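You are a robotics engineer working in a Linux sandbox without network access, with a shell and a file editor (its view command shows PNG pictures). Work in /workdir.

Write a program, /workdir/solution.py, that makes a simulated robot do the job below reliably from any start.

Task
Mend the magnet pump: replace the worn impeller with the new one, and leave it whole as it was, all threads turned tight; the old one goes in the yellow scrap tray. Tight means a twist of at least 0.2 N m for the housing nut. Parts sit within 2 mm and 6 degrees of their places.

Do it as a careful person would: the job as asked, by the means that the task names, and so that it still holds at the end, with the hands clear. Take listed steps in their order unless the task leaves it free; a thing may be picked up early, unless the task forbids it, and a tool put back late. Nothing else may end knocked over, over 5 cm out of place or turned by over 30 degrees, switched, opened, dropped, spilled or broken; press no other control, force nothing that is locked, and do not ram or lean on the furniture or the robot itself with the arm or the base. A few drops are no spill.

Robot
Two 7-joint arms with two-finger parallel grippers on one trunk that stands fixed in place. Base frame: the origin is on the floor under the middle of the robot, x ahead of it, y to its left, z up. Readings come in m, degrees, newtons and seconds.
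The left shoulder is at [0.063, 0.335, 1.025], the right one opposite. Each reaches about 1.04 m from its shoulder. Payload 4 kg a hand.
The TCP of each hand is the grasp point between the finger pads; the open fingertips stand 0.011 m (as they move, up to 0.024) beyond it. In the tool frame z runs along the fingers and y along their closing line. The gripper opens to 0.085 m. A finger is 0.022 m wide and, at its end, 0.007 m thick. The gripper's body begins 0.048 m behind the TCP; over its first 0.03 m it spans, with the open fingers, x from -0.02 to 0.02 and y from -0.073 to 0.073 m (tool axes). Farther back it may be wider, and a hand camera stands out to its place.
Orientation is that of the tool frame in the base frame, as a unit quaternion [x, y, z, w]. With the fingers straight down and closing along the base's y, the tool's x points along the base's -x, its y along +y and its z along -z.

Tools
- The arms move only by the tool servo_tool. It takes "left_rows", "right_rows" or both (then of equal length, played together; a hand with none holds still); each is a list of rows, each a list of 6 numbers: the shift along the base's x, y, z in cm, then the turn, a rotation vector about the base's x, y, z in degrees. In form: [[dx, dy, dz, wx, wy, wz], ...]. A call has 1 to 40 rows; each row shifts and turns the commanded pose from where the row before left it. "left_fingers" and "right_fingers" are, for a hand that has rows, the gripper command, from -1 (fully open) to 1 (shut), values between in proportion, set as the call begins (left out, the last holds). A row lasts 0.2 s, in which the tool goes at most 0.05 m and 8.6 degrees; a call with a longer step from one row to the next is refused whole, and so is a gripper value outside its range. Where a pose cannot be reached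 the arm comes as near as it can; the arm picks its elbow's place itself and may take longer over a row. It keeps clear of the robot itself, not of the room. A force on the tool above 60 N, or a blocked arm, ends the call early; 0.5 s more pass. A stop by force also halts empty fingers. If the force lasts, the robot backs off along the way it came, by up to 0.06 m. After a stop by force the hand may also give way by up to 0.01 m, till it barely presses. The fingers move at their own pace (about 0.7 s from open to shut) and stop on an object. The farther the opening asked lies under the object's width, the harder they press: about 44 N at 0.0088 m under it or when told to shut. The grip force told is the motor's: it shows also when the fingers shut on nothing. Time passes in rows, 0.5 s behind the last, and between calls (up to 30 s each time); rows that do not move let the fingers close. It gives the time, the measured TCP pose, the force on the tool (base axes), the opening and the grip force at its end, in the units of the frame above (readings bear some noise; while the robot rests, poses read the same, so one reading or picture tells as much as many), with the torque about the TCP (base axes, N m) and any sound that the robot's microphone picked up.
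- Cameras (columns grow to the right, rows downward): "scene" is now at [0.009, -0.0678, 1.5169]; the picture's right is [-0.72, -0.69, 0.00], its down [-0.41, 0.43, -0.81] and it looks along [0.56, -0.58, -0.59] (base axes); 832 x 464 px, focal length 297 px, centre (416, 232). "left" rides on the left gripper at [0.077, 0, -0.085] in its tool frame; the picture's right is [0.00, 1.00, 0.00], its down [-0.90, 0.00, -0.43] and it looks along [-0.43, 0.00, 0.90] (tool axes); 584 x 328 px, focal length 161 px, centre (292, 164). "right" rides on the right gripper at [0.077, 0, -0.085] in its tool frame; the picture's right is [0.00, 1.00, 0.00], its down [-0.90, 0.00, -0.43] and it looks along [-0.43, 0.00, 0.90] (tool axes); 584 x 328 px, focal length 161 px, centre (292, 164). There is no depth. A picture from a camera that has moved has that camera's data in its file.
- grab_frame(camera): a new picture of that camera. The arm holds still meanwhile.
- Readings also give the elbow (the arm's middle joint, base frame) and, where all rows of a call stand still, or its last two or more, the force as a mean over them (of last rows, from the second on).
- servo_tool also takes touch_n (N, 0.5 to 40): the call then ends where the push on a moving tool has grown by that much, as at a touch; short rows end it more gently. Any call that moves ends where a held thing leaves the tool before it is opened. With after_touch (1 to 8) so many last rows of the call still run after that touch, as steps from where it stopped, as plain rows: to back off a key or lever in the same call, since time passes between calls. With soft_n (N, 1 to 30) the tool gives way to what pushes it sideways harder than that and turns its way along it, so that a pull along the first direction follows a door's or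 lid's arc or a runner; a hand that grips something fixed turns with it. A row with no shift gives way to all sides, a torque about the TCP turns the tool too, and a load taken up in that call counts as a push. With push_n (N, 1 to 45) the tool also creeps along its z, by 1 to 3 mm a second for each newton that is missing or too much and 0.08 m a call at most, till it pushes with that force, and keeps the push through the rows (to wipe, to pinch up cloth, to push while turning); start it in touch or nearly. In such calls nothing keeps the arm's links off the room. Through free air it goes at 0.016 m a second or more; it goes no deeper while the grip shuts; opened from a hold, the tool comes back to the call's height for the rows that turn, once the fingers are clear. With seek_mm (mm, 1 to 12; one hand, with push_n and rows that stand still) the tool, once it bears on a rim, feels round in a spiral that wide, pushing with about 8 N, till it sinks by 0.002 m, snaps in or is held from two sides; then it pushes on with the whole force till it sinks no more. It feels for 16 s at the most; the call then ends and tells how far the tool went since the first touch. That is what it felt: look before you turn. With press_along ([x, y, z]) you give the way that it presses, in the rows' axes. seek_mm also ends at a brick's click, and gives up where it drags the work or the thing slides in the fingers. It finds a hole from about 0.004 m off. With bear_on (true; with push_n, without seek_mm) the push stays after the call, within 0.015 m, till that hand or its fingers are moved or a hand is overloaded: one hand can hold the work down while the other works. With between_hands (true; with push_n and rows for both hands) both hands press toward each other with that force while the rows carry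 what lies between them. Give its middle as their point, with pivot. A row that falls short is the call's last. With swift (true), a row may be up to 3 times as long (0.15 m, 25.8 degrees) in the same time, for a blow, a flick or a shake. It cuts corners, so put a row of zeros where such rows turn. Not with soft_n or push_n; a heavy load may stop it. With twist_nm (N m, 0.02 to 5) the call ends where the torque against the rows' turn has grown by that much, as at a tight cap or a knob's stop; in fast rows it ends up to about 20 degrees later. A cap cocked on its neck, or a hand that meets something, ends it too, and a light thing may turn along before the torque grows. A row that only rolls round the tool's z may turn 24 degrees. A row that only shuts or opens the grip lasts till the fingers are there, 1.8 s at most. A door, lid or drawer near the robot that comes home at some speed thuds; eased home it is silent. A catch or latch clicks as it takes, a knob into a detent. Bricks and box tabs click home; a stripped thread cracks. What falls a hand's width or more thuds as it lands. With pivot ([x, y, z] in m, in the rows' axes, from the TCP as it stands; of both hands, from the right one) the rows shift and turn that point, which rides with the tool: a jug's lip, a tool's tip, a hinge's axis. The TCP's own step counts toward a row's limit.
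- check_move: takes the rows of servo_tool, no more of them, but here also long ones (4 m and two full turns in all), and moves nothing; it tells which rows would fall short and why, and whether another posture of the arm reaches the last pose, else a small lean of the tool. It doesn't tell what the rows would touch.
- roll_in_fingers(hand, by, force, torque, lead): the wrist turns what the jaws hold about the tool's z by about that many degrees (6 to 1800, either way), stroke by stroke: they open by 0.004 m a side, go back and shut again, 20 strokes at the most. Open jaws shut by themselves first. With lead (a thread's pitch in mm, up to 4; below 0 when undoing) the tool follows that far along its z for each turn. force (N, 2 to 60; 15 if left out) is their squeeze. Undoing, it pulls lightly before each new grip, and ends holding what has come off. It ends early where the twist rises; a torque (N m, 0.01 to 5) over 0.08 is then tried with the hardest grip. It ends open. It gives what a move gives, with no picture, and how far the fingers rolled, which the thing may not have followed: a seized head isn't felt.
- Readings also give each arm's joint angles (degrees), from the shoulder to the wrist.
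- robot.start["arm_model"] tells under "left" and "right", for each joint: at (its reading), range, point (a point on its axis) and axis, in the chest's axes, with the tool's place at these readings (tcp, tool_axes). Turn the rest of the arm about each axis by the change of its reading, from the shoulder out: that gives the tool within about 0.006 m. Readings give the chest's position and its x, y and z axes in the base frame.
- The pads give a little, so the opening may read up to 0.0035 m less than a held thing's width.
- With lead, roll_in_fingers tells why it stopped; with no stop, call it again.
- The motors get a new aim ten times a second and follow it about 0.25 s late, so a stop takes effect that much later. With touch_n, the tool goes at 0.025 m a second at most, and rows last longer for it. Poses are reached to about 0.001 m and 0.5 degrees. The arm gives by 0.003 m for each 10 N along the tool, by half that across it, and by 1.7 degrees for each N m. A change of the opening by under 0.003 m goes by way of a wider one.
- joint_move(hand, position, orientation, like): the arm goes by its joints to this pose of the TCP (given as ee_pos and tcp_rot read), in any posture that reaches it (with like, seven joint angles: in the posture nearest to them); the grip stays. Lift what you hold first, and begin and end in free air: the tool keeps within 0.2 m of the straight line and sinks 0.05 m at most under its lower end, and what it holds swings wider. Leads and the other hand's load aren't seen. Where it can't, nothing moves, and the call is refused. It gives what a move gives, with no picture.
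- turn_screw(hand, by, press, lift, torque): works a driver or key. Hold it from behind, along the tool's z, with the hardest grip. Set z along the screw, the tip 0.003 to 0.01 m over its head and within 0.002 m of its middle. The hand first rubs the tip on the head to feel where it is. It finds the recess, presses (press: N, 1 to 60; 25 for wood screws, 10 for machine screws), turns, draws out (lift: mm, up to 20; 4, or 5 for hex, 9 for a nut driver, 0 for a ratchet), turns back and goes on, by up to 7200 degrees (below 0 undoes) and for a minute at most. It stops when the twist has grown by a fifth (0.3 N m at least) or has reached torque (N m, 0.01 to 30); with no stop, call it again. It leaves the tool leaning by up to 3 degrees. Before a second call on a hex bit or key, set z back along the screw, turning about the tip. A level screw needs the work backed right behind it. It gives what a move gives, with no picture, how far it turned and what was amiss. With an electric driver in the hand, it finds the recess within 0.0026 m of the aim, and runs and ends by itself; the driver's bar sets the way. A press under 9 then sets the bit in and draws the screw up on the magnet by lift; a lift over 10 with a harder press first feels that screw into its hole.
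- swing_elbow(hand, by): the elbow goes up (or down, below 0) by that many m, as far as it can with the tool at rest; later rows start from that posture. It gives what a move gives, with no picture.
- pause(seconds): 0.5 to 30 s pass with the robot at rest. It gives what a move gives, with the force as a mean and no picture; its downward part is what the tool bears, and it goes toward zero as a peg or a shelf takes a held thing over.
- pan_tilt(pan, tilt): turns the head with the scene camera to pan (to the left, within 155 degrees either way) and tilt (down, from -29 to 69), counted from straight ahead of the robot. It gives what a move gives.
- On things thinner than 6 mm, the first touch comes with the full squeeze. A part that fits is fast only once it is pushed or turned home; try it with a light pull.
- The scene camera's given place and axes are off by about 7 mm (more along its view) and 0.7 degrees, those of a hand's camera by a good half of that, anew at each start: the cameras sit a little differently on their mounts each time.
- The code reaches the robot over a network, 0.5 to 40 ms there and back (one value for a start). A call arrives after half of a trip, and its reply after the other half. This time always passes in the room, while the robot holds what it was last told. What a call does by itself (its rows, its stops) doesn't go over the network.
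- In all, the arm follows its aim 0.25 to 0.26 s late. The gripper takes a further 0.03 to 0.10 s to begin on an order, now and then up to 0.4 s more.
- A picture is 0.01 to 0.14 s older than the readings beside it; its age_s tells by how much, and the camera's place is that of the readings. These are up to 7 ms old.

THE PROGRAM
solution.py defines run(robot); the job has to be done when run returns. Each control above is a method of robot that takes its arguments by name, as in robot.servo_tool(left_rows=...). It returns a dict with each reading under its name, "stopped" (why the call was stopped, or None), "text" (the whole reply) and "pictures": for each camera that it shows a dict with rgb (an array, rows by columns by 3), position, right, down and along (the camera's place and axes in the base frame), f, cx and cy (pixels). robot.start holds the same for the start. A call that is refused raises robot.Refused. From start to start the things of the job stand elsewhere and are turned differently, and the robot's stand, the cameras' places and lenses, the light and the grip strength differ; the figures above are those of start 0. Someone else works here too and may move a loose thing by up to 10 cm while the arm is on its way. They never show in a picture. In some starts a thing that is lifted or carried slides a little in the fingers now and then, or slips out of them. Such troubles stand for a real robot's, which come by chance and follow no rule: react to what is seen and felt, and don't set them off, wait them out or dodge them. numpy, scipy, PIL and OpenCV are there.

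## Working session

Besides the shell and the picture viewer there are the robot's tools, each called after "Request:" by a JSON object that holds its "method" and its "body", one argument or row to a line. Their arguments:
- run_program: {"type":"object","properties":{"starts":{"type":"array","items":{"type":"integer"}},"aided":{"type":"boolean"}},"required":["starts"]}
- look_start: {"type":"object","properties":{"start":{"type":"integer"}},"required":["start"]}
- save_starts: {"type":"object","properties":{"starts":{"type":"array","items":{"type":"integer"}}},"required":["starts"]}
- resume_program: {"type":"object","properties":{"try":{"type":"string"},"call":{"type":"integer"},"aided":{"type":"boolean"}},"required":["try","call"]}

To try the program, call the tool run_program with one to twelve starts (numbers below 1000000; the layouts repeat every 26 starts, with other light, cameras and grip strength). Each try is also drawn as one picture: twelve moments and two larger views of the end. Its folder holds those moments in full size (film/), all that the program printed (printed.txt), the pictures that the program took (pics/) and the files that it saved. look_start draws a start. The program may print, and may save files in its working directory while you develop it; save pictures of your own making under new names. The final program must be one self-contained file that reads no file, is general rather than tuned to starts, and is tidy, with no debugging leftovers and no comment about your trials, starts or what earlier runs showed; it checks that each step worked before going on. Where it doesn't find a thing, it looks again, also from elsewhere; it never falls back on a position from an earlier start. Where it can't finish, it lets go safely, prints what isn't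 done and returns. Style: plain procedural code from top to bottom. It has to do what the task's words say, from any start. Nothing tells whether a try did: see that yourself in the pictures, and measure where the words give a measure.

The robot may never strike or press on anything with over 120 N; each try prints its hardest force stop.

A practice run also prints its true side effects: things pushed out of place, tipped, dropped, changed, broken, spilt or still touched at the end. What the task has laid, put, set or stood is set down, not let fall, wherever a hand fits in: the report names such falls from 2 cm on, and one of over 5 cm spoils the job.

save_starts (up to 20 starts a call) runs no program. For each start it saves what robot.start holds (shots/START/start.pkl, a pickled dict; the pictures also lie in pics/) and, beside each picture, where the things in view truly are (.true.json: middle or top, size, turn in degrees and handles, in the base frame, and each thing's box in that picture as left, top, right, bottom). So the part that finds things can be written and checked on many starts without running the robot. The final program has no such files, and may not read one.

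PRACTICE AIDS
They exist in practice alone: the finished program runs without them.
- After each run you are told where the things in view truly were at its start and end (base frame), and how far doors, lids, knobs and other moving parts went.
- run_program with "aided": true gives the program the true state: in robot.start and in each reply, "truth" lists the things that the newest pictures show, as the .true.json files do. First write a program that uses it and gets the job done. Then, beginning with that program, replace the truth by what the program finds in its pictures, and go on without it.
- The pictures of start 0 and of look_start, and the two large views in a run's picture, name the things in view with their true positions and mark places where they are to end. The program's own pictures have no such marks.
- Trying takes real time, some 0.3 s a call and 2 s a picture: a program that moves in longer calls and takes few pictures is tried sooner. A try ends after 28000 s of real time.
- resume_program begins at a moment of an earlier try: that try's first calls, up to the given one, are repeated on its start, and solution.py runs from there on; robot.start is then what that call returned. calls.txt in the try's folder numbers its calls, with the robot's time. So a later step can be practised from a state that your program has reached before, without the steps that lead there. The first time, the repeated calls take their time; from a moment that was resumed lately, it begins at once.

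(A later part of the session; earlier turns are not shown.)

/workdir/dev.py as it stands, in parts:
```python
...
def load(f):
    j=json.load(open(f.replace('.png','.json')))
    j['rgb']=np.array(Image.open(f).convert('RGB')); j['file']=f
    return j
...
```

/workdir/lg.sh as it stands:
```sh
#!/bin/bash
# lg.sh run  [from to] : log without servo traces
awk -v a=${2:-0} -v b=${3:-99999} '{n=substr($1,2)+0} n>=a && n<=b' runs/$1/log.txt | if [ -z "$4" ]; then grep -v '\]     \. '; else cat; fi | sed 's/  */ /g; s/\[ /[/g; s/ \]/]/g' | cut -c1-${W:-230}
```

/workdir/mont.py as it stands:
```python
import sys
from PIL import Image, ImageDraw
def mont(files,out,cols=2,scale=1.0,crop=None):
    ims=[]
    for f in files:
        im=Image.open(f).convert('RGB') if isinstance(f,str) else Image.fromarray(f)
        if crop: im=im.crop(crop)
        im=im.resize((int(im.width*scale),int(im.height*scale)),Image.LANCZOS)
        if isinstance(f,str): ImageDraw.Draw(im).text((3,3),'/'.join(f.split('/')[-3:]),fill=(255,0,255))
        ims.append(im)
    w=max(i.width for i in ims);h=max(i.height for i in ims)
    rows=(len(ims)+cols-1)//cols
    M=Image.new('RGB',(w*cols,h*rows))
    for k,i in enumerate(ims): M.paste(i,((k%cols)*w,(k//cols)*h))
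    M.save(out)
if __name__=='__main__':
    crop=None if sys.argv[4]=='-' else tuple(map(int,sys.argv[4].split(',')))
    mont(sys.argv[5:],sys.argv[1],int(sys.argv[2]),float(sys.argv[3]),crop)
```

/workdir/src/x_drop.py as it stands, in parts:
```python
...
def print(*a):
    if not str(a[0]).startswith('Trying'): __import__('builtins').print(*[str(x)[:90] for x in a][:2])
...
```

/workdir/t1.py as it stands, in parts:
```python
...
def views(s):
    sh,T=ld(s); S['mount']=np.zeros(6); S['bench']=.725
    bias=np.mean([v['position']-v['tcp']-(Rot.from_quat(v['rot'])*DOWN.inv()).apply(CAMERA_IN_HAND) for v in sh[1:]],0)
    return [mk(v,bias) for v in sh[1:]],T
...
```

```bash
cd /workdir && W=260 ./lg.sh 019_start2 470 500 1 | grep -v "refit" | head -50
```

```text
[470 878] blobs new impeller [(0.724, -0.054, 0.028, 0.85, 1.15)]
[470 878] pose new impeller [0.7383 -0.049 0.7446 23.9738 -72.2188 -5.8987] 0.707 376
[470 878] found new impeller [0.7383 -0.049 0.7446 23.9738 -72.2188 -5.8987] ERR [0. -0.7 1.9] tilt 76/75 turn -5.9/143.0
[470 878] MARK put_in new impeller
[470 878] grasp new impeller [0.6906 -0.0648 0.7586 22.0835 -66.5244 -161.6359] -4.444
[471 887] . 22 [-74.1 -9.2 -89.2 -33.9 -83.3 80.9] {'fingers': -0.6} @ [655.2 -80.4 798.1 20.5 -69.7 198.9] F [-9.9, -5.1, 33.7] M -0.540 w 0.071 
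[471 887] MISHAP the arm did not get where it was sent
[472 888] . 3 [0. 0. 0. 0. 0. 0.] {'fingers': -0.85} @ [657.2 -76.3 796.6 22. -69.6 199.8] F [-3.26, 0.77, 30.06] M -0.200 w 0.080 
[473 888] . 1 [0. 0. 12. 0. 0. 0.] @ [656.4 -76.3 797.9 22.5 -68.2 199.6] F [3.2, 1.7, 13.8] M 0.150 w 0.080 
[474 889] . 1 [0. 0. 12. 0. 0. 0.] @ [651. -78.3 799.6 22.4 -66.7 198.9] F [-0.1, 0.1, 2.6] M 0.000 w 0.079 
[475 890] . 1 [0. 0. 12. 0. 0. 0.] @ [651.3 -79. 811.4 22.3 -66.6 198.6] F [-0.9, -0.5, -0.6] M 0.000 w 0.079 
[475 890] POSTURE [2.2, 68.6, -33.3, 121.0, 172.1, 77.6, -148.2]
[476 892] . 6 [0. 0. 213.6 0. 0. 0.] @ [653.2 -78.2 1025.8 22.1 -66.6 198.6] F [-0.6, -0.2, 1.3] M 0.020 w 0.079 
[477 901] MARK put_in new impeller
[477 901] grasp new impeller [0.6906 -0.0648 0.7586 22.0835 -66.5244 -161.6359] -4.444
[478 907] . 22 [130.2 472.1 -206.4 7.5 -71.1 21.8] {'fingers': -0.6} @ [648.9 -74.7 793. 21. -69. 199.4] F [-9.4, -1.7, 29.2] M -0.450 w 0.070 
[478 907] MISHAP the arm did not get where it was sent
[479 908] . 3 [0. 0. 0. 0. 0. 0.] {'fingers': -0.83} @ [650.3 -71. 791.8 21.4 -68.7 199.8] F [-5.8, 2.83, 26.16] M -0.270 w 0.078 
[480 909] . 1 [0. 0. 12. 0. 0. 0.] @ [650.6 -72.7 792.9 21.9 -67.4 199.4] F [0.0, 3.6, 10.2] M -0.020 w 0.077 
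[481 910] . 1 [0. 0. 12. 0. 0. 0.] @ [649. -76. 796.9 22.2 -66.2 198.5] F [-1.6, 0.3, 1.0] M -0.040 w 0.077 
[482 910] . 1 [0. 0. 12. 0. 0. 0.] @ [649.9 -77.6 809.1 22.1 -66.4 198.4] F [0.1, 0.3, 0.3] M 0.010 w 0.077 
[482 910] POSTURE [12.7, 63.7, -19.0, 121.2, -8.7, -75.4, 17.3]
[483 912] . 6 [0. 0. 215.9 0. 0. 0.] @ [650.4 -76.6 1025.6 22. -66.3 198.4] F [0.2, -0.6, 0.2] M 0.000 w 0.077 
[484 918] MARK put_in new impeller
[484 918] grasp new impeller [0.6906 -0.0648 0.7586 22.0835 -66.5244 -161.6359] -4.444
[485 924] . 22 [130.2 472.2 -206.3 7.5 -71.3 21.7] {'fingers': -0.6} @ [651.9 -79.4 798. 20.6 -69.7 199.] F [-9.2, -5.9, 34.5] M -0.540 w 0.071 
[485 924] MISHAP the arm did not get where it was sent
[486 926] . 3 [0. 0. 0. 0. 0. 0.] {'fingers': -0.85} @ [653.7 -75.3 796.8 21.1 -69.6 199.4] F [-5.27, -0.52, 31.72] M -0.310 w 0.080 
[487 926] . 1 [0. 0. 12. 0. 0. 0.] @ [653.6 -75.7 797.9 22. -68.2 199.5] F [2.0, 1.4, 16.9] M 0.060 w 0.079 
[488 927] . 1 [0. 0. 12. 0. 0. 0.] @ [649.9 -75.1 799.3 22.2 -66.9 199.] F [2.2, 2.4, 4.1] M 0.130 w 0.079 
[489 929] . 1 [0. 0. 12. 0. 0. 0.] @ [650.5 -77.8 809.7 21.8 -66.5 198.3] F [-0.5, 0.1, -0.6] M 0.020 w 0.079 
[489 929] POSTURE [14.6, 63.0, -16.5, 121.3, -8.9, -75.0, 15.0]
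[490 931] . 6 [0. 0. 215.3 0. 0. 0.] @ [650.3 -77.9 1025.1 21.9 -66.4 198.4] F [0.1, -1.4, 0.6] M 0.010 w 0.079 
[491 938] MARK put_in new impeller
[491 938] grasp new impeller [0.6906 -0.0648 0.7586 22.0835 -66.5244 -161.6359] -4.444
[492 944] . 22 [129.9 471.3 -206.4 7.5 -71.2 21.7] {'fingers': -0.6} @ [653.9 -78.9 798.1 20.6 -69.6 199.] F [-10.4, -6.0, 34.0] M -0.540 w 0.070 
[492 944] MISHAP the arm did not get where it was sent
[493 946] . 3 [0. 0. 0. 0. 0. 0.] {'fingers': -0.84} @ [656.1 -74.9 796.9 21.2 -69.3 199.4] F [-5.01, -0.61, 30.6] M -0.280 w 0.080 
[494 946] . 1 [0. 0. 12. 0. 0. 0.] @ [655.2 -75.5 798. 22.1 -68.1 199.4] F [1.3, 2.7, 16.1] M 0.060 w 0.079 
[495 947] . 1 [0. 0. 12. 0. 0. 0.] @ [651.5 -77.1 799.5 22.3 -66.7 199.] F [0.2, 2.1, 3.9] M 0.050 w 0.078 
[496 948] . 1 [0. 0. 12. 0. 0. 0.] @ [650.2 -78.9 809. 21.8 -66.3 198.4] F [0.0, -0.3, 0.9] M -0.010 w 0.078 
[496 948] POSTURE [14.2, 63.0, -16.8, 121.4, -8.9, -74.8, 15.3]
[497 950] . 6 [0. 0. 216. 0. 0. 0.] @ [650.8 -78.9 1024. 21.8 -66.3 198.4] F [1.2, -0.5, -0.1] M -0.020 w 0.078 
[498 956] MARK put_in new impeller
[498 956] grasp new impeller [0.6906 -0.0648 0.7586 22.0835 -66.5244 -161.6359] -4.444
[499 962] . 22 [130.8 471.6 -205.5 7.2 -71.3 21.6] {'fingers': -0.6} @ [651.8 -76.1 793.5 20.6 -69.1 198.8] F [-8.9, -0.3, 26.4] M -0.440 w 0.069 
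[499 962] MISHAP the arm did not get where it was sent
[500 963] . 3 [0. 0. 0. 0. 0. 0.] {'fingers': -0.82} @ [654.2 -73.4 792.5 21.1 -68.8 199.1] F [-4.47, 2.48, 25.22] M -0.190 w 0.078 
```

```bash
cd /workdir && W=260 ./lg.sh 019_start7 500 600 1 | grep -v "refit" | grep -v "{'fingers': -1.0}" | head -80
```

```text
[500 895] . 1 [0.3 1.1 0.5 0.3 -0.2 -0.3] @ [709. -259.9 857.7 0.3 0. 180.3] F [0.2, 0.1, -1.0] M 0.010 w 0.024 
[501 896] . 1 [0.5 0. -0.3 -0.1 -0.1 0.] @ [709.8 -259.1 857.4 0.1 -0.5 180.3] F [0.0, -0.5, -0.3] M -0.030 w 0.024 
[502 897] . 1 [-0. -0.5 -0.1 0.1 0.2 0.] @ [710.1 -260.4 857.3 0.2 -0.1 180.3] F [0.0, 0.0, -1.3] M -0.030 w 0.024 
[503 898] . 1 [-0.2 0.4 -0. 0. -0. 0.] @ [710.2 -260.1 857.2 0.2 0. 180.3] F [-0.1, 0.6, -2.3] M 0.020 w 0.024 
[504 901] . 13 [0. 0. -13. 0. 0. 0.] {'touch_n': 2.5} @ [709.7 -260. 843.6 0.2 0. 180.3] F [0.1, 0.5, -1.5] M 0.020 w 0.024 
[504 901] probe housing [0. 0.] [-0.1747 -0.127 -9.6504 -0.002 0.1194 -0.0535]
[505 903] . 6 [0. 0. -11.3 0. 0. 0.] {'touch_n': 8} @ [710.9 -259.7 838.4 0.1 -0.1 180.3] F [-0.1, -0.1, 0.6] M -0.020 w 0.024 STOP stopped in row 6 (right hand): the force on the tool changed by as much as was asked; the commanded pose now lies on the row's l
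[505 903] home housing [1.1313 0.0677 0.1504 -0.1162 0.0044 -0.0539]
[506 904] . 3 [0. 0. 0. 0. 0. 0.] {'fingers': 0.16} @ [711. -259.7 838.4 0.2 -0.1 180.3] F [0.05, -0.02, 0.0] M 0.030 w 0.036 
[507 905] . 2 [0. 0. 40. 0. 0. 0.] @ [710.6 -260.2 877.8 0.2 -0.1 180.3] F [-0.1, 1.0, -0.8] M 0.000 w 0.036 
[508 905] over seat housing [-0.6909 0.1765 -2.0026 -0.0547 0.4553 -0.1351] 0.833
[508 905] MARK screw_on first nut
[508 905] grasp first nut [0.7284 -0.1122 0.7679 0. 0. -161.9546] 0.000
[509 908] . 9 [17.8 148. -64.9 -0.3 0.1 17.7] {'fingers': 0.01} @ [727.1 -110.8 812.2 0.1 0. 198.2] F [0.1, 0.9, -0.6] M 0.000 w 0.042 
[510 908] again first nut [-1.6366 -5.9952 0. 0. 0. -0.] -0.736
[510 908] MISHAP the first nut is not where it was
[511 909] . 3 [0. 0. 0. 0. 0. 0.] {'fingers': -0.18} @ [727.2 -111. 812.2 0.1 0. 198.2] F [0.12, 0.02, -0.23] M 0.010 w 0.050 
[512 910] . 1 [0. 0. 12. 0. 0. 0.] @ [727.6 -111.5 824.4 0.2 0. 198.2] F [-0.3, 0.9, 0.4] M -0.020 w 0.050 
[513 911] . 1 [0. 0. 12. 0. 0. 0.] @ [727.5 -111.1 837.9 0.1 0. 198.2] F [-0.4, 0.1, -0.5] M -0.010 w 0.050 
[514 912] . 1 [0. 0. 12. 0. 0. 0.] @ [726.6 -111.7 849.1 0.2 0. 198.2] F [-0.1, -0.2, -0.1] M 0.020 w 0.050 
[514 912] SEARCH first nut [0.7284 -0.1122 0.7254 0. 0. -72.4496]
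[520 924] blobs first nut [(0.688, -0.15, 0.012, 0.9, 1.18), (0.552, 0.27, 0.008, 0.39, 0.51)]
[526 935] blobs first nut [(0.688, -0.146, 0.012, 0.9, 1.2)]
[526 935] pose first nut [0.6727 -0.159 0.7316 -40.6695 59.443 22.5829] 0.730 230
[526 935] found first nut [0.6727 -0.159 0.7316 -40.6695 59.443 22.5829] ERR [-1. -0.2 0.1] tilt 72/73 turn 22.6/30.0
[526 935] MARK screw_on first nut
[526 935] grasp first nut [0.6923 -0.1456 0.7545 -3.9663 5.7972 -145.621] 18.118
[527 940] . 16 [15.7 -4.6 -28.4 -8.9 2.2 -91.6] {'fingers': 0.01} @ [694.8 -142.6 800.1 -4.4 6. 214.1] F [0.1, 0.2, 0.2] M -0.020 w 0.042 
[528 940] again first nut [0.3589 -0.0892 0.9541 -0.8868 1.7734 -0.1983] 0.919
[529 941] . 1 [3.1 0.4 -10.9 -0.7 1.5 0.] @ [698.3 -143.1 789.3 -4.8 7.2 214.1] F [-0.4, 0.9, 0.3] M 0.000 w 0.042 
[530 943] . 8 [-4.9 -2.2 -34.6 -0.2 0.3 0.1] {'touch_n': 4} @ [692.8 -145.2 753.6 -4.9 7.7 214.2] F [0.0, -0.8, 0.0] M -0.010 w 0.042 
[531 943] again first nut [-0.1212 0.263 0.1946 -0.5317 -0.0096 0.2642] 0.809
[532 944] . 1 [0.4 -0.1 0.7 -0.1 -0.2 0.] @ [692.9 -145.3 754.4 -5. 7.2 214.2] F [0.6, 0.4, -0.1] M 0.000 w 0.042 
[533 945] . 1 [0.3 0. 0.2 -0. 0.1 -0.] @ [693.4 -145.7 754.9 -4.9 7.1 214.2] F [-0.3, -0.1, 0.1] M -0.030 w 0.042 
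[534 945] . 1 [-0. 0.3 -0.2 -0.1 0.2 -0.] @ [693.5 -144.9 753.9 -5.3 7.7 214.1] F [-0.1, -0.5, 0.1] M 0.000 w 0.042 
[535 946] . 1 [-0.1 -0.3 0.5 0.2 -0.2 0.1] @ [693.5 -144.8 756.1 -4.9 7.6 214.2] F [-0.7, 0.6, -0.6] M 0.000 w 0.042 
[536 947] . 1 [-0.1 -0.3 -1. -0.1 -0.1 0.] @ [693.5 -146.2 754.8 -4.9 7.7 214.2] F [-0.3, -0.7, -0.5] M -0.030 w 0.042 
[537 949] . 4 [0. 0. 0. 0. 0. 0.] {'fingers': 1.0} @ [693.8 -146. 754.9 -5. 7.2 214.2] F [-0.03, -0.1, 0.24] M 0.020 w 0.024 
[538 949] grip [15.8202 3.4797 -8.2078 3.9887 -19.2834 -0.0226] 0.885
[538 949] held first nut [21.5202 -0.1948 -43.9805 -0.0153 -45.5182 168.2326] ERR [-5.7 -4. -12.8] tilt 54/73 turn 22.4/30.0
[539 950] . 5 [0. 0. 20. 0. 0. 0.] {'touch_n': 15} @ [693.1 -145.3 773.9 -5. 7.2 214.2] F [-0.2, 1.0, -1.1] M 0.010 w 0.024 
[540 950] grip [1.8122 0.3406 0.393 0.854 -3.9672 0.0314] 0.708
[540 950] held first nut [19.948 -0.1588 -45.0205 -0.0449 -41.4602 168.2523] ERR [-4.7 -2.9 -12.3] tilt 50/73 turn 22.4/30.0
[541 952] . 3 [0. 0. 64.5 0. 0. 0.] @ [694.4 -146.1 839.5 -5. 7.2 214.2] F [0.5, 0.2, -0.8] M 0.000 w 0.024 
[541 952] DROP first nut 3 14 [0.6723 -0.1609 0.7981 -28.2256 41.561 22.4049]
[542 953] . 4 [4.8 9. 0. -1.1 -12.2 -10.2] {'fingers': 0.07} @ [698.5 -138. 838.4 -5.9 -3.9 203.3] F [-0.05, 0.26, -0.49] M -0.010 w 0.039 heard: thud
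[542 953] MISHAP the first nut slipped out of the fingers
[543 954] . 3 [0. 0. 0. 0. 0. 0.] {'fingers': -0.11} @ [698.5 -138. 838.3 -5.9 -3.9 203.3] F [-0.11, 0.38, -0.07] M 0.000 w 0.047 
[544 955] . 1 [0. 0. 12. 0. 0. 0.] @ [697.2 -136.4 849.8 -5.9 -3.9 203.5] F [-1.1, -1.4, 0.7] M 0.000 w 0.047 
[545 956] . 1 [0. 0. 12. 0. 0. 0.] @ [697.3 -136.1 861.4 -5.8 -3.8 203.5] F [0.6, 1.0, -0.2] M -0.030 w 0.047 
[546 957] . 1 [0. 0. 12. 0. 0. 0.] @ [696.6 -135.2 874.9 -5.9 -3.8 203.4] F [-0.5, 0.0, -0.1] M -0.020 w 0.047 
[546 957] SEARCH first nut [0.6832 -0.1504 0.7933 -21.1511 34.7482 8.9779]
[552 969] blobs first nut [(0.692, -0.166, 0.012, 0.87, 1.17), (0.556, 0.278, 0.008, 0.34, 0.47)]
[558 979] blobs first nut [(0.692, -0.17, 0.012, 0.89, 1.19)]
[558 979] pose first nut [0.6738 -0.1696 0.7317 -6.9237 82.362 7.0516] 0.664 225
[558 979] found first nut [0.6738 -0.1696 0.7317 -6.9237 82.362 7.0516] ERR [-0.8 -0.4 -2.4] tilt 83/73 turn 7.1/54.0
[558 979] MARK screw_on first nut
[558 979] MISHAP the first nut lies where the hand cannot take it
[560 982] . 1 [0. 0. 12. 0. 0. 0.] @ [682.8 -154.1 837.8 0.1 -0.1 304.6] F [-0.5, 0.1, 0.0] M 0.010 w 0.085 
[561 983] . 1 [0. 0. 12. 0. 0. 0.] @ [682.6 -154.3 850.4 0.1 0.1 304.6] F [0.7, -0.3, -0.1] M 0.000 w 0.085 
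[562 984] . 1 [0. 0. 12. 0. 0. 0.] @ [682.9 -153.4 862.6 0.1 -0.1 304.6] F [-0.2, 0.4, -0.1] M -0.010 w 0.085 
[562 984] SEARCH first nut [0.6738 -0.1696 0.7317 -6.9237 82.362 7.0516]
[568 994] blobs first nut [(0.696, -0.166, 0.012, 0.88, 1.18), (0.556, 0.282, 0.008, 0.32, 0.43)]
[574 1004] blobs first nut [(0.696, -0.17, 0.012, 0.9, 1.2)]
[574 1004] pose first nut [0.6746 -0.1697 0.731 -8.7591 72.5518 6.0158] 0.669 236
[574 1004] found first nut [0.6746 -0.1697 0.731 -8.7591 72.5518 6.0158] ERR [-0.7 -0.1 -0.8] tilt 73/73 turn 6.0/54.0
[574 1004] MARK screw_on first nut
[574 1004] grasp first nut [0.6986 -0.1668 0.7535 -0.9683 8.0204 -173.116] -7.448
[575 1010] . 21 [16.9 -12.3 -29. -9.7 7.2 -117.2] {'fingers': 0.01} @ [704.5 -164.8 798. -1.2 8.4 187.] F [-0.5, 0.8, -0.4] M 0.010 w 0.042 
[576 1010] again first nut [-0.602 -0.0045 0.512 0.2514 0.6681 -0.1375] 0.865
[577 1011] . 1 [-0.9 -1.6 -9.7 0.3 0.2 -0.4] @ [703. -165.3 789. -0.6 8.2 186.7] F [1.4, 2.6, -0.3] M 0.010 w 0.042 
[578 1012] . 8 [-4.7 -1.6 -35.3 -0.3 0.4 0.] {'touch_n': 4} @ [702.1 -165.2 785.8 -0.6 8.5 186.6] F [-1.4, 2.7, -0.6] M -0.040 w 0.042 STOP stopped in row 3 (right hand): the force on the tool changed by as much as was asked; the commanded pose now lies on the
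[578 1012] MISHAP the first nut could not be reached
[579 1014] . 3 [0. 0. 0. 0. 0. 0.] {'fingers': -0.17} @ [701.6 -163.4 785.2 -0.3 8.6 186.8] F [-0.82, 6.19, -1.67] M 0.040 w 0.049 
[580 1014] . 1 [0. 0. 12. 0. 0. 0.] @ [701.1 -164.6 798. -0.3 8.7 186.8] F [-0.5, 4.3, -1.5] M -0.010 w 0.050 
[581 1015] . 1 [0. 0. 12. 0. 0. 0.] @ [701.2 -165.8 809.9 -0.4 8.7 186.8] F [-1.9, 4.1, -0.3] M -0.020 w 0.050 
[582 1016] . 1 [0. 0. 12. 0. 0. 0.] @ [702.4 -166.9 824.3 -0.5 8.6 186.7] F [0.6, 3.0, 0.3] M 0.010 w 0.050 
[582 1016] SEARCH first nut [0.674 -0.1697 0.7315 -8.5077 73.2199 5.8784]
[588 1028] blobs first nut [(0.696, -0.166, 0.012, 0.88, 1.17), (0.556, 0.282, 0.008, 0.32, 0.43)]
[594 1039] blobs first nut [(0.692, -0.166, 0.012, 0.88, 1.18)]
```

```bash
cd /workdir && ls runs/019_start2/ runs/019_start2/film; grep -n "^47[01]" runs/019_start2/calls.txt | cut -c1-300; W=200 ./lg.sh 019_start2 | grep -E "pump|tray" | head -3; ls runs/019_start2/pics | tail -8
```

```text
runs/019_start2/:
calls.txt
film
film.png
log.txt
pics
printed.txt
solution.py
views.pkl

runs/019_start2/film:
00_0s.png
01_47s.png
02_87s.png
03_130s.png
04_166s.png
05_253s.png
06_326s.png
07_454s.png
08_564s.png
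09_777s.png
10_909s.png
11_1035s.png
470:470 878.0 s grab_frame
471:471 886.7 s servo_tool
[27 47] pump [0.7104 -0.1598 0.785 0. 0. -0.0063] 0.756 [1.6037 -1.9074 -7.1297 -0.3903 4.3814 0.9035]
[27 47] tray 0.809 [0.652 -0.366 0.729 0. 0. 66.]
[386 762] tray 0.934 [0.652 -0.366 0.729 0. 0. 66.]
512_right.json
512_right.png
514_right.json
514_right.png
516_right.json
516_right.png
518_right.json
518_right.png
```

```bash
cd /workdir && python3 mont.py /tmp/m.png 2 1.0 - runs/019_start2/film/10_909s.png runs/019_start2/film/11_1035s.png runs/019_start2/pics/470_right.png runs/019_start2/pics/468_right.png 2>&1 | tail -1; ls runs/019_start2/pics | awk -F_ '$1>440' | grep png | head -20
```

```text
FileNotFoundError: [Errno 2] No such file or directory: 'runs/019_start2/pics/470_right.png'
443_right.png
446_right.png
454_right.png
456_right.png
458_right.png
460_right.png
462_right.png
464_right.png
466_right.png
468_right.png
472_right.png
474_right.png
476_right.png
478_right.png
479_right.png
485_right.png
487_right.png
490_right.png
497_right.png
499_right.png
```

```bash
cd /workdir && python3 mont.py /tmp/m.png 2 1.0 - runs/019_start2/film/10_909s.png runs/019_start2/film/11_1035s.png runs/019_start2/pics/516_right.png runs/019_start2/pics/518_right.png 2>&1 | tail -1
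```

```text
(no output)
```

View /tmp/m.png

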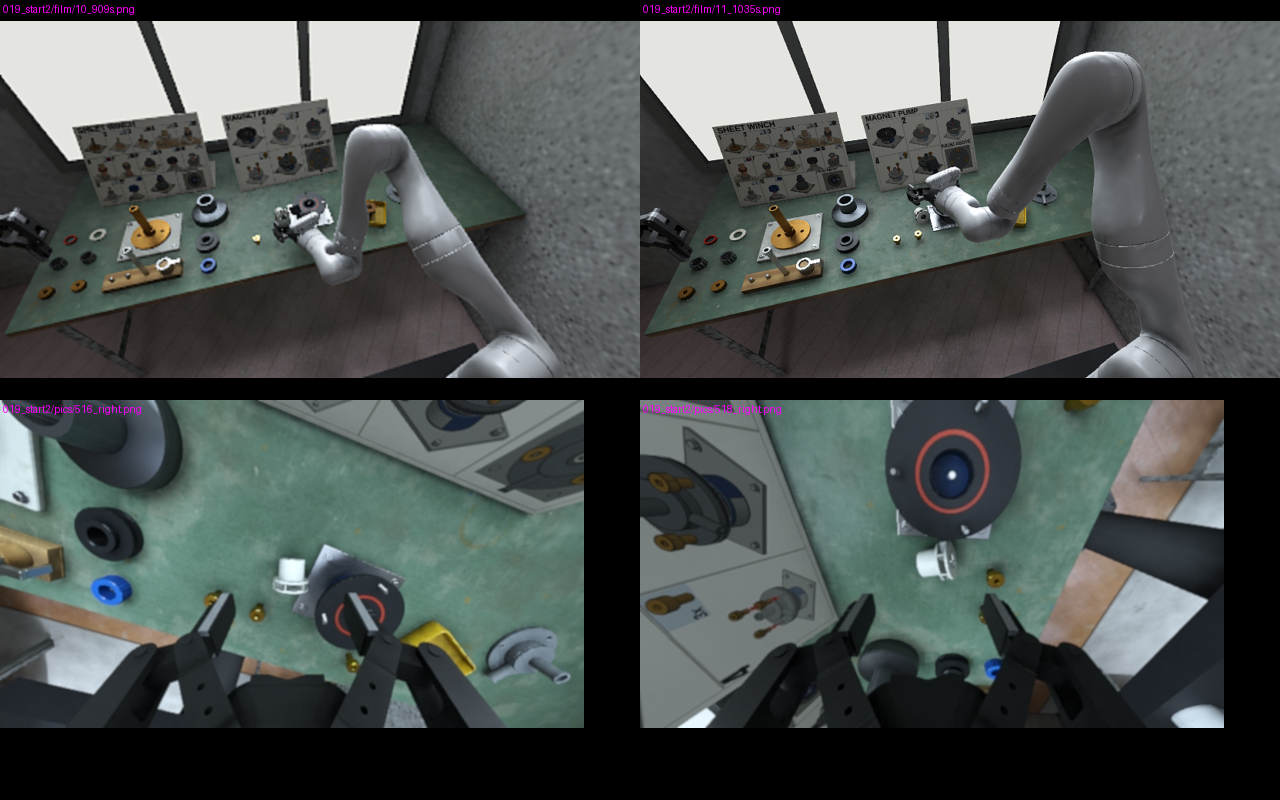

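```bash
cd /workdir && cat > hist.py <<'E'
import sys,pickle,numpy as np
V,_=pickle.load(open(f'runs/{sys.argv[1]}/views.pkl','rb')); name=sys.argv[2]; a,b=(int(x) for x in sys.argv[3:5]) if len(sys.argv)>3 else (0,99999)
last=None
for v in V:
    if not a<=v['call']<=b: continue
    T=sorted((tuple(np.round(t['centre'],3).tolist()),t.get('tilt')) for t in v['truth'] if name in t['name'] and 'centre' in t)
    if T!=last: print(v['call'],v['held'],T)
    last=T
E
python3 hist.py 019_start7 "housing nut" 100 600 | cut -c1-160; W=200 ./lg.sh 019_start7 130 175 | grep -v refit
```

```text
102 first nut [((0.693, -0.307, 0.805), 0), ((0.693, -0.213, 0.805), 0), ((0.76, -0.259, 0.829), 0)]
109 None [((0.693, -0.307, 0.805), 0), ((0.693, -0.213, 0.805), 0), ((0.76, -0.26, 0.811), 0)]
138 first nut [((0.693, -0.307, 0.805), 0), ((0.693, -0.213, 0.805), 0), ((0.76, -0.261, 0.827), 1)]
144 None [((0.693, -0.307, 0.805), 0), ((0.693, -0.213, 0.805), 0), ((0.739, -0.158, 0.739), 0)]
164 first nut [((0.693, -0.307, 0.805), 0), ((0.693, -0.213, 0.805), 0), ((0.738, -0.158, 0.74), 0)]
166 first nut [((0.693, -0.307, 0.805), 0), ((0.693, -0.213, 0.805), 0), ((0.738, -0.158, 0.76), 0)]
168 first nut [((0.693, -0.307, 0.805), 0), ((0.693, -0.213, 0.805), 0), ((0.728, -0.109, 0.806), 1)]
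246 second nut [((0.691, -0.211, 0.827), 0), ((0.693, -0.307, 0.805), 0), ((0.729, -0.112, 0.739), 0)]
254 None [((0.66, -0.15, 0.739), 0), ((0.693, -0.307, 0.805), 0), ((0.729, -0.112, 0.739), 0)]
274 second nut [((0.661, -0.149, 0.739), 0), ((0.693, -0.307, 0.805), 0), ((0.729, -0.112, 0.739), 0)]
276 second nut [((0.66, -0.149, 0.759), 0), ((0.693, -0.307, 0.805), 0), ((0.729, -0.112, 0.739), 0)]
278 second nut [((0.649, -0.126, 0.806), 0), ((0.693, -0.307, 0.805), 0), ((0.729, -0.112, 0.739), 0)]
351 third nut [((0.65, -0.126, 0.739), 0), ((0.692, -0.307, 0.827), 0), ((0.729, -0.112, 0.739), 0)]
353 third nut [((0.65, -0.126, 0.739), 0), ((0.68, -0.055, 0.804), 0), ((0.729, -0.112, 0.739), 0)]
360 None [((0.65, -0.126, 0.739), 0), ((0.679, -0.055, 0.739), 0), ((0.685, -0.151, 0.736), 73)]
538 first nut [((0.65, -0.126, 0.739), 0), ((0.679, -0.055, 0.739), 0), ((0.686, -0.151, 0.736), 73)]
540 first nut [((0.65, -0.126, 0.739), 0), ((0.679, -0.055, 0.739), 0), ((0.685, -0.151, 0.754), 73)]
548 None [((0.65, -0.126, 0.739), 0), ((0.679, -0.055, 0.739), 0), ((0.689, -0.168, 0.736), 73)]
[136 282] off first nut 0.006
[138 283] grip [-0.7174 0.044 1.5632 -0.1391 1.6451 -0.0006] 0.889
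[138 283] held first nut [0. 0. -42.5 0. 0. 0.] ERR [-0.4 1.2 0.2] tilt 0/1 turn -78.4/154.0
[139 287] MISHAP the first nut slipped out of the fingers
[142 289] SEARCH first nut [0.7291 -0.1106 0.8414 0.2043 -0.5476 -161.6972]
[148 301] blobs first nut [(0.74, -0.158, 0.028, 0.96, 1.24), (0.552, 0.27, 0.008, 0.38, 0.51)]
[154 312] blobs first nut [(0.74, -0.158, 0.024, 0.97, 1.27)]
[154 312] pose first nut [0.7379 -0.1604 0.7253 -4.554 1.8627 -1.6758] 0.878 205
[154 312] found first nut [0.7387 -0.1585 0.7254 0. 0. -1.6758] ERR [-0.6 -1.2 0.8] tilt 5/0 turn -1.7/89.0
[154 312] MARK take_off first nut
[154 312] grasp first nut [0.7387 -0.1585 0.7679 0. 0. -90.8203] 75.000
[156 317] again first nut [0.3001 0.5262 0. 0. 0. -0.] 0.855
[159 320] again first nut [0.0732 0.169 0. 0. 0. -0.] 0.851
[164 324] grip [-0.0391 0.2876 -0.2841 0.4952 -0.0296 -0.0013] 0.754
[164 324] held first nut [-0.0061 0. -42.7576 0.1621 0.0011 89.1346] ERR [0.5 0. -0.1] tilt 0/0 turn -1.7/89.0
[166 326] grip [0.218 0.3404 -0.1759 0.6262 -0.0772 -0.0015] 0.905
[166 326] held first nut [-0.0061 0. -42.7576 0.1621 0.0011 89.1346] ERR [0. 0.2 -0.1] tilt 0/0 turn -1.7/89.0
[168 329] grip [0.1042 -0.0695 -0.3512 -0.3841 -0.1339 0.0015] 0.875
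[168 329] held first nut [-0.0061 0. -42.7576 0.1621 0.0011 89.1346] ERR [0.3 0.5 0.3] tilt 0/1 turn -72.6/18.0
[171 336] set down first nut [0.3671 -2.1835 0.1014 -0.1352 -0.1649 0.1871] [0.7285 -0.1123 0.7255 -0.1351 -0.1654 -72.4496]
[173 338] MARK take_off second nut
```

```bash
cd /workdir && W=250 ./lg.sh 019_start9 100 150 1 | grep -v refit | grep -v "12. 0. 0. 0.\]" | head -40
```

```text
[100 236] . 4 [0. 0. 1.5 0. 0. 0.] @ [760.4 -159.9 841.7 -0.4 0.4 290.] F [0.19, 0.01, -0.74] M 0.010 w 0.025 
[101 238] . 4 [0. 0. 1.5 0. 0. 0.] @ [760.3 -159.9 843.5 -0.4 0.4 290.] F [-0.15, 0.07, -0.14] M 0.000 w 0.025 
[102 239] . 4 [0. 0. 1.5 0. 0. 0.] @ [760.2 -159.5 845. -0.3 0.4 290.] F [-0.12, 0.32, -0.61] M -0.020 w 0.025 
[103 241] . 4 [0. 0. 1.5 0. 0. 0.] @ [760. -159.9 847.4 -0.3 0.4 290.] F [-0.01, 0.21, -0.83] M -0.030 w 0.025 
[103 241] off first nut 0.006
[104 241] . 1 [0. 0. 8. 0.7 -2.9 0.] @ [759. -160. 855. 0.7 -2.3 289.9] F [-0.4, -0.7, -1.0] M -0.010 w 0.025 
[105 241] grip [-0.504 -0.0823 -0.8758 0.0111 1.0707 -0.0008] 0.806
[105 241] held first nut [0. 0. -42.5 0. 0. 0.] ERR [0.1 -0.6 0.] tilt 2/3 turn -70.1/146.0
[106 243] . 2 [0. 0. 27.3 0.2 -1. -0.] @ [758.3 -160.3 883.4 0.9 -3.6 289.9] F [0.1, 0.1, -0.3] M 0.000 w 0.025 
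[106 243] DROP first nut 2 17 [0.7609 -0.1597 0.841 0.8693 -3.5508 -70.1156]
[107 244] . 4 [-8.4 17.6 0. 0.2 0.9 -8.] {'fingers': 0.07} @ [750.6 -142.9 883.1 0.7 -2.8 281.8] F [-0.34, 0.0, -0.07] M -0.020 w 0.040 
[107 244] MISHAP the first nut slipped out of the fingers
[108 245] . 3 [0. 0. 0. 0. 0. 0.] {'fingers': -0.12} @ [750.6 -142.9 883.1 0.7 -2.8 281.8] F [0.21, -0.03, 0.07] M 0.000 w 0.048 
[109 246] . 1 [0. 0. 12. 0.1 -0.5 0.] @ [750.4 -142.7 895.3 0.6 -3.3 281.8] F [-0.5, 0.1, 0.3] M 0.020 w 0.048 
[110 247] . 1 [0. 0. 12. 0.1 -0.5 0.] @ [751.2 -142.5 906.1 0.9 -3.7 281.9] F [0.3, -0.4, -0.8] M -0.010 w 0.048 
[111 248] . 1 [0. 0. 12. 0.1 -0.5 0.] @ [751.5 -142.7 918.4 0.8 -3.9 281.8] F [0.5, -0.5, 0.2] M 0.000 w 0.048 
[111 248] SEARCH first nut [0.7527 -0.1424 0.8407 0.6935 -2.7785 -78.2322]
[112 250] . 7 [-7.5 12.6 6.5 -1.5 -0.4 23.3] {'fingers': -1.0} @ [744.2 -129.6 926.3 1.2 -4. 305.2] F [-0.03, 0.3, 0.07] M -0.010 w 0.085 
[114 254] . 17 [22.9 -8.9 -1.4 12.1 -0.6 -109.4] {'fingers': -1.0} @ [766.4 -138.1 924.7 2.1 -7.7 195.1] F [0.1, 1.0, -0.2] M -0.010 w 0.085 
[116 258] . 17 [-15. -19.2 0.2 10. 6.7 -109.3] {'fingers': -1.0} @ [751.4 -158. 924.7 0.7 -3.8 85.4] F [-0.05, 0.0, -0.26] M -0.020 w 0.085 
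[117 258] blobs first nut [(0.744, -0.126, 0.072, 0.79, 0.98), (0.748, -0.102, 0.02, 0.27, 0.49), (0.708, -0.13, 0.008, 0.14, 0.3), (0.572, 0.278, 0.016, 0.14, 0.26)]
[118 260] . 5 [-8.3 17. -21.3 -0.1 1.3 1.2] {'fingers': -1.0} @ [743.5 -140.6 901.6 0.8 -2.5 86.2] F [1.1, 0.8, -0.1] M 0.000 w 0.085 
[120 264] . 19 [14.9 18.9 -14.7 -7.3 -5.2 110.1] {'fingers': -1.0} @ [758.1 -122.2 888.4 1.6 -5.4 196.8] F [0.2, 0.8, -0.9] M -0.010 w 0.085 
[122 268] . 18 [-23. 8.2 15. -8.6 0.7 109.5] {'fingers': -1.0} @ [735.4 -113.8 903.5 0.7 -2.5 306.8] F [0.2, 0.3, 0.4] M -0.010 w 0.085 
[123 268] blobs first nut [(0.744, -0.126, 0.072, 0.89, 1.08), (0.708, -0.138, 0.012, 0.21, 0.34), (0.76, -0.15, 0.012, 0.11, 0.34)]
[123 268] pose first nut [0.7542 -0.1453 0.8014 -77.8997 -31.8374 1.2957] 0.686 239
[123 268] found first nut [0.7542 -0.1453 0.8014 -77.8997 -31.8374 1.2957] ERR [-0.3 0. -0.1] tilt 84/90 turn 1.3/116.0
[123 268] MARK take_off first nut
[123 268] grasp first nut [0.743 -0.118 0.8184 -22.3592 -9.1382 -67.7703] 94.988
[124 275] . 9 [0.6 12.8 -44. -20.9 -10.3 -14.9] {'fingers': 0.01} @ [736.5 -101.5 857.5 -22. -10.2 291.8] F [1.0, -0.4, -1.0] M 0.020 w 0.043 
[125 275] again first nut [1.2198 0.0276 2.5534 -4.0708 -6.6664 4.3932] 0.878
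[126 276] . 1 [-0.9 1. -9.8 -6.7 -1. 3.2] @ [735.3 -99.7 848.8 -27.9 -12.9 296.] F [-0.3, 0.6, -0.4] M 0.000 w 0.043 
[127 278] . 8 [7.1 -17.2 -31.2 -0.2 0.9 -0.7] {'touch_n': 4} @ [741. -111.8 829.3 -28.4 -12. 295.7] F [-0.5, 0.1, 1.8] M -0.010 w 0.043 STOP stopped in row 7 (right hand): the force on the tool changed by as much as was asked; the commanded pose now 
[127 278] MISHAP the first nut could not be reached
[128 279] . 3 [0. 0. 0. 0. 0. 0.] {'fingers': -0.19} @ [739.8 -111.4 829.6 -28.5 -12. 295.7] F [0.12, 0.49, 1.14] M -0.020 w 0.050 
[129 280] . 1 [0. 0. 12. 0.1 -0.5 0.1] @ [739.7 -111.3 840. -28. -12. 295.5] F [0.7, -0.8, -1.1] M -0.010 w 0.050 
[130 281] . 1 [0. 0. 12. 0.1 -0.5 0.1] @ [739.7 -110.9 852.8 -28. -12.5 295.4] F [-0.2, 0.5, -0.9] M -0.010 w 0.050 
[131 282] . 1 [0. 0. 12. 0.1 -0.5 0.1] @ [740.1 -111.5 864.1 -27.7 -13. 295.3] F [0.3, 0.1, 0.2] M -0.030 w 0.050 
[131 282] SEARCH first nut [0.7554 -0.1453 0.8039 -81.9705 -38.5038 5.6889]
[132 284] . 9 [6.7 -21.5 60.8 27.4 11. 10.6] {'fingers': -1.0} @ [748. -131.1 925.6 1.3 -4.4 305.1] F [-0.3, 0.24, -0.13] M 0.010 w 0.085 
```

```bash
cd /workdir && W=250 ./lg.sh 019_start7 350 364 1 | grep -v refit; for s in 13 14; do grep -n "STOP" runs/019_start$s/log.txt | grep -v "as much as was asked" | cut -c1-330 | head -5; done
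```

```text
[350 689] . 1 [0. 0. 8. 0. 0. 0.] @ [692.1 -306.5 856.7 -0. 0.3 278.] F [0.2, -0.1, -1.1] M -0.010 w 0.024 
[351 689] grip [-0.5032 -0.079 0.3796 -0.2728 1.0901 -0.0033] 0.867
[351 689] held third nut [0. 0. -42.5 0. 0. 0.] ERR [-0.1 0.5 1.7] tilt 0/0 turn -82.0/148.0
[352 693] . 17 [-12.1 252.5 -22.8 -0.2 -0.3 -74.] @ [680.3 -54.7 833.9 -0.3 -0.1 204.3] F [-0.6, -0.9, -1.3] M 0.040 w 0.024 
[353 693] grip [0.0485 -0.0274 -0.1472 -0.2141 -0.2768 -0.] 0.787
[353 693] held third nut [0. 0. -42.5 0. 0. 0.] ERR [0.3 0.1 1.9] tilt 0/0 turn -155.7/75.0
[354 694] . 1 [-0.3 0.7 0. 0.3 0.1 -0.4] @ [679.8 -53.2 834. 0.2 -0.3 203.8] F [0.7, -0.4, -1.2] M 0.010 w 0.024 
[355 697] . 12 [0.2 -0.8 -59.1 -0.2 0.3 0.2] {'touch_n': 4} @ [680. -54.1 775.8 -0.1 0.4 203.7] F [-0.1, -0.5, -0.4] M -0.030 w 0.024 
[356 700] . 20 [0. 0. -20. 0. 0. 0.] {'touch_n': 2.5} @ [679.4 -54.5 768.9 -0.2 0.4 203.8] F [0.4, -0.1, -0.3] M -0.030 w 0.024 STOP stopped in row 9 (right hand): the force on the tool changed by as much as was asked; the commanded pose now lies on 
[356 700] set down third nut [-0.6 -0.5 0.9588 -0.2064 0.4248 -0.2313] [0.6791 -0.0547 0.7264 -0.2064 0.4248 -156.2345]
[357 701] . 3 [0. 0. 0. 0. 0. 0.] {'fingers': 0.14} @ [679.4 -54.6 768.9 -0.2 0.4 203.8] F [-0.21, 0.0, -0.06] M -0.040 w 0.037 
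[358 702] . 2 [0. 0. 40. 0. 0. 0.] @ [679.7 -55.5 808.6 -0.2 0.4 203.8] F [-0.4, 0.7, 0.0] M 0.000 w 0.037 
[358 702] MARK take_off housing
[358 702] grasp housing [0.7101 -0.26 0.8384 0. 0. 179.9885] -6.161
[359 705] . 11 [30.4 -204.5 74.8 0.1 -0.5 -23.8] {'fingers': -0.06} @ [710.5 -258.8 882.5 0. -0.2 180.3] F [0.16, -0.22, -0.16] M -0.010 w 0.046 
[360 705] again housing [-0.0634 0.1159 0. 0. 0. -1.0203] 0.814
[361 706] . 1 [-0.5 -1. -9.1 0. 0.2 -1.4] @ [710.3 -258.2 874.5 0.1 0.2 178.6] F [-0.3, 1.3, 0.6] M -0.020 w 0.046 
[362 708] . 8 [-0.3 -1.6 -36.1 -0.1 -0.2 0.3] {'touch_n': 4} @ [709.2 -261.5 837.7 0.1 0.2 179.1] F [-0.5, 0.2, 0.2] M -0.010 w 0.046 
[363 708] again housing [0.2402 -0.0689 0. 0. 0. 0.2054] 0.775
[364 709] . 1 [0.6 1.2 0.5 -0.1 -0.2 -0.1] @ [710. -260.7 837.8 -0.1 -0.3 179.] F [-0.1, 0.1, -0.2] M 0.010 w 0.046 
560:[413 828]     . 30 [  -3.9    1.   -79.9  -37.2 -230.1    7.6]  @ [ 666.6 -331.2  789.   -20.8  -91.5  166.9] F [-0.2, -0.2, 0.7] M 0.070 w 0.042 STOP stopped in row 15 (right hand): the force on the tool passed its limit at 63 N (the readings are from after the stop); the commanded pose is now the m stops so far: 1, the har
1054:[737 1326]     . 33 [  -0.7    0.6  -79.8   -3.  -236.4   22.2]  @ [ 673.2 -270.2  783.5  -14.2  -85.8  226.9] F [-0.5, -0.2, 0.6] M 0.090 w 0.042 STOP stopped in row 15 (right hand): the force on the tool passed its limit at 60 N (the readings are from after the stop); the commanded pose is now the m stops so far: 1, the h
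```

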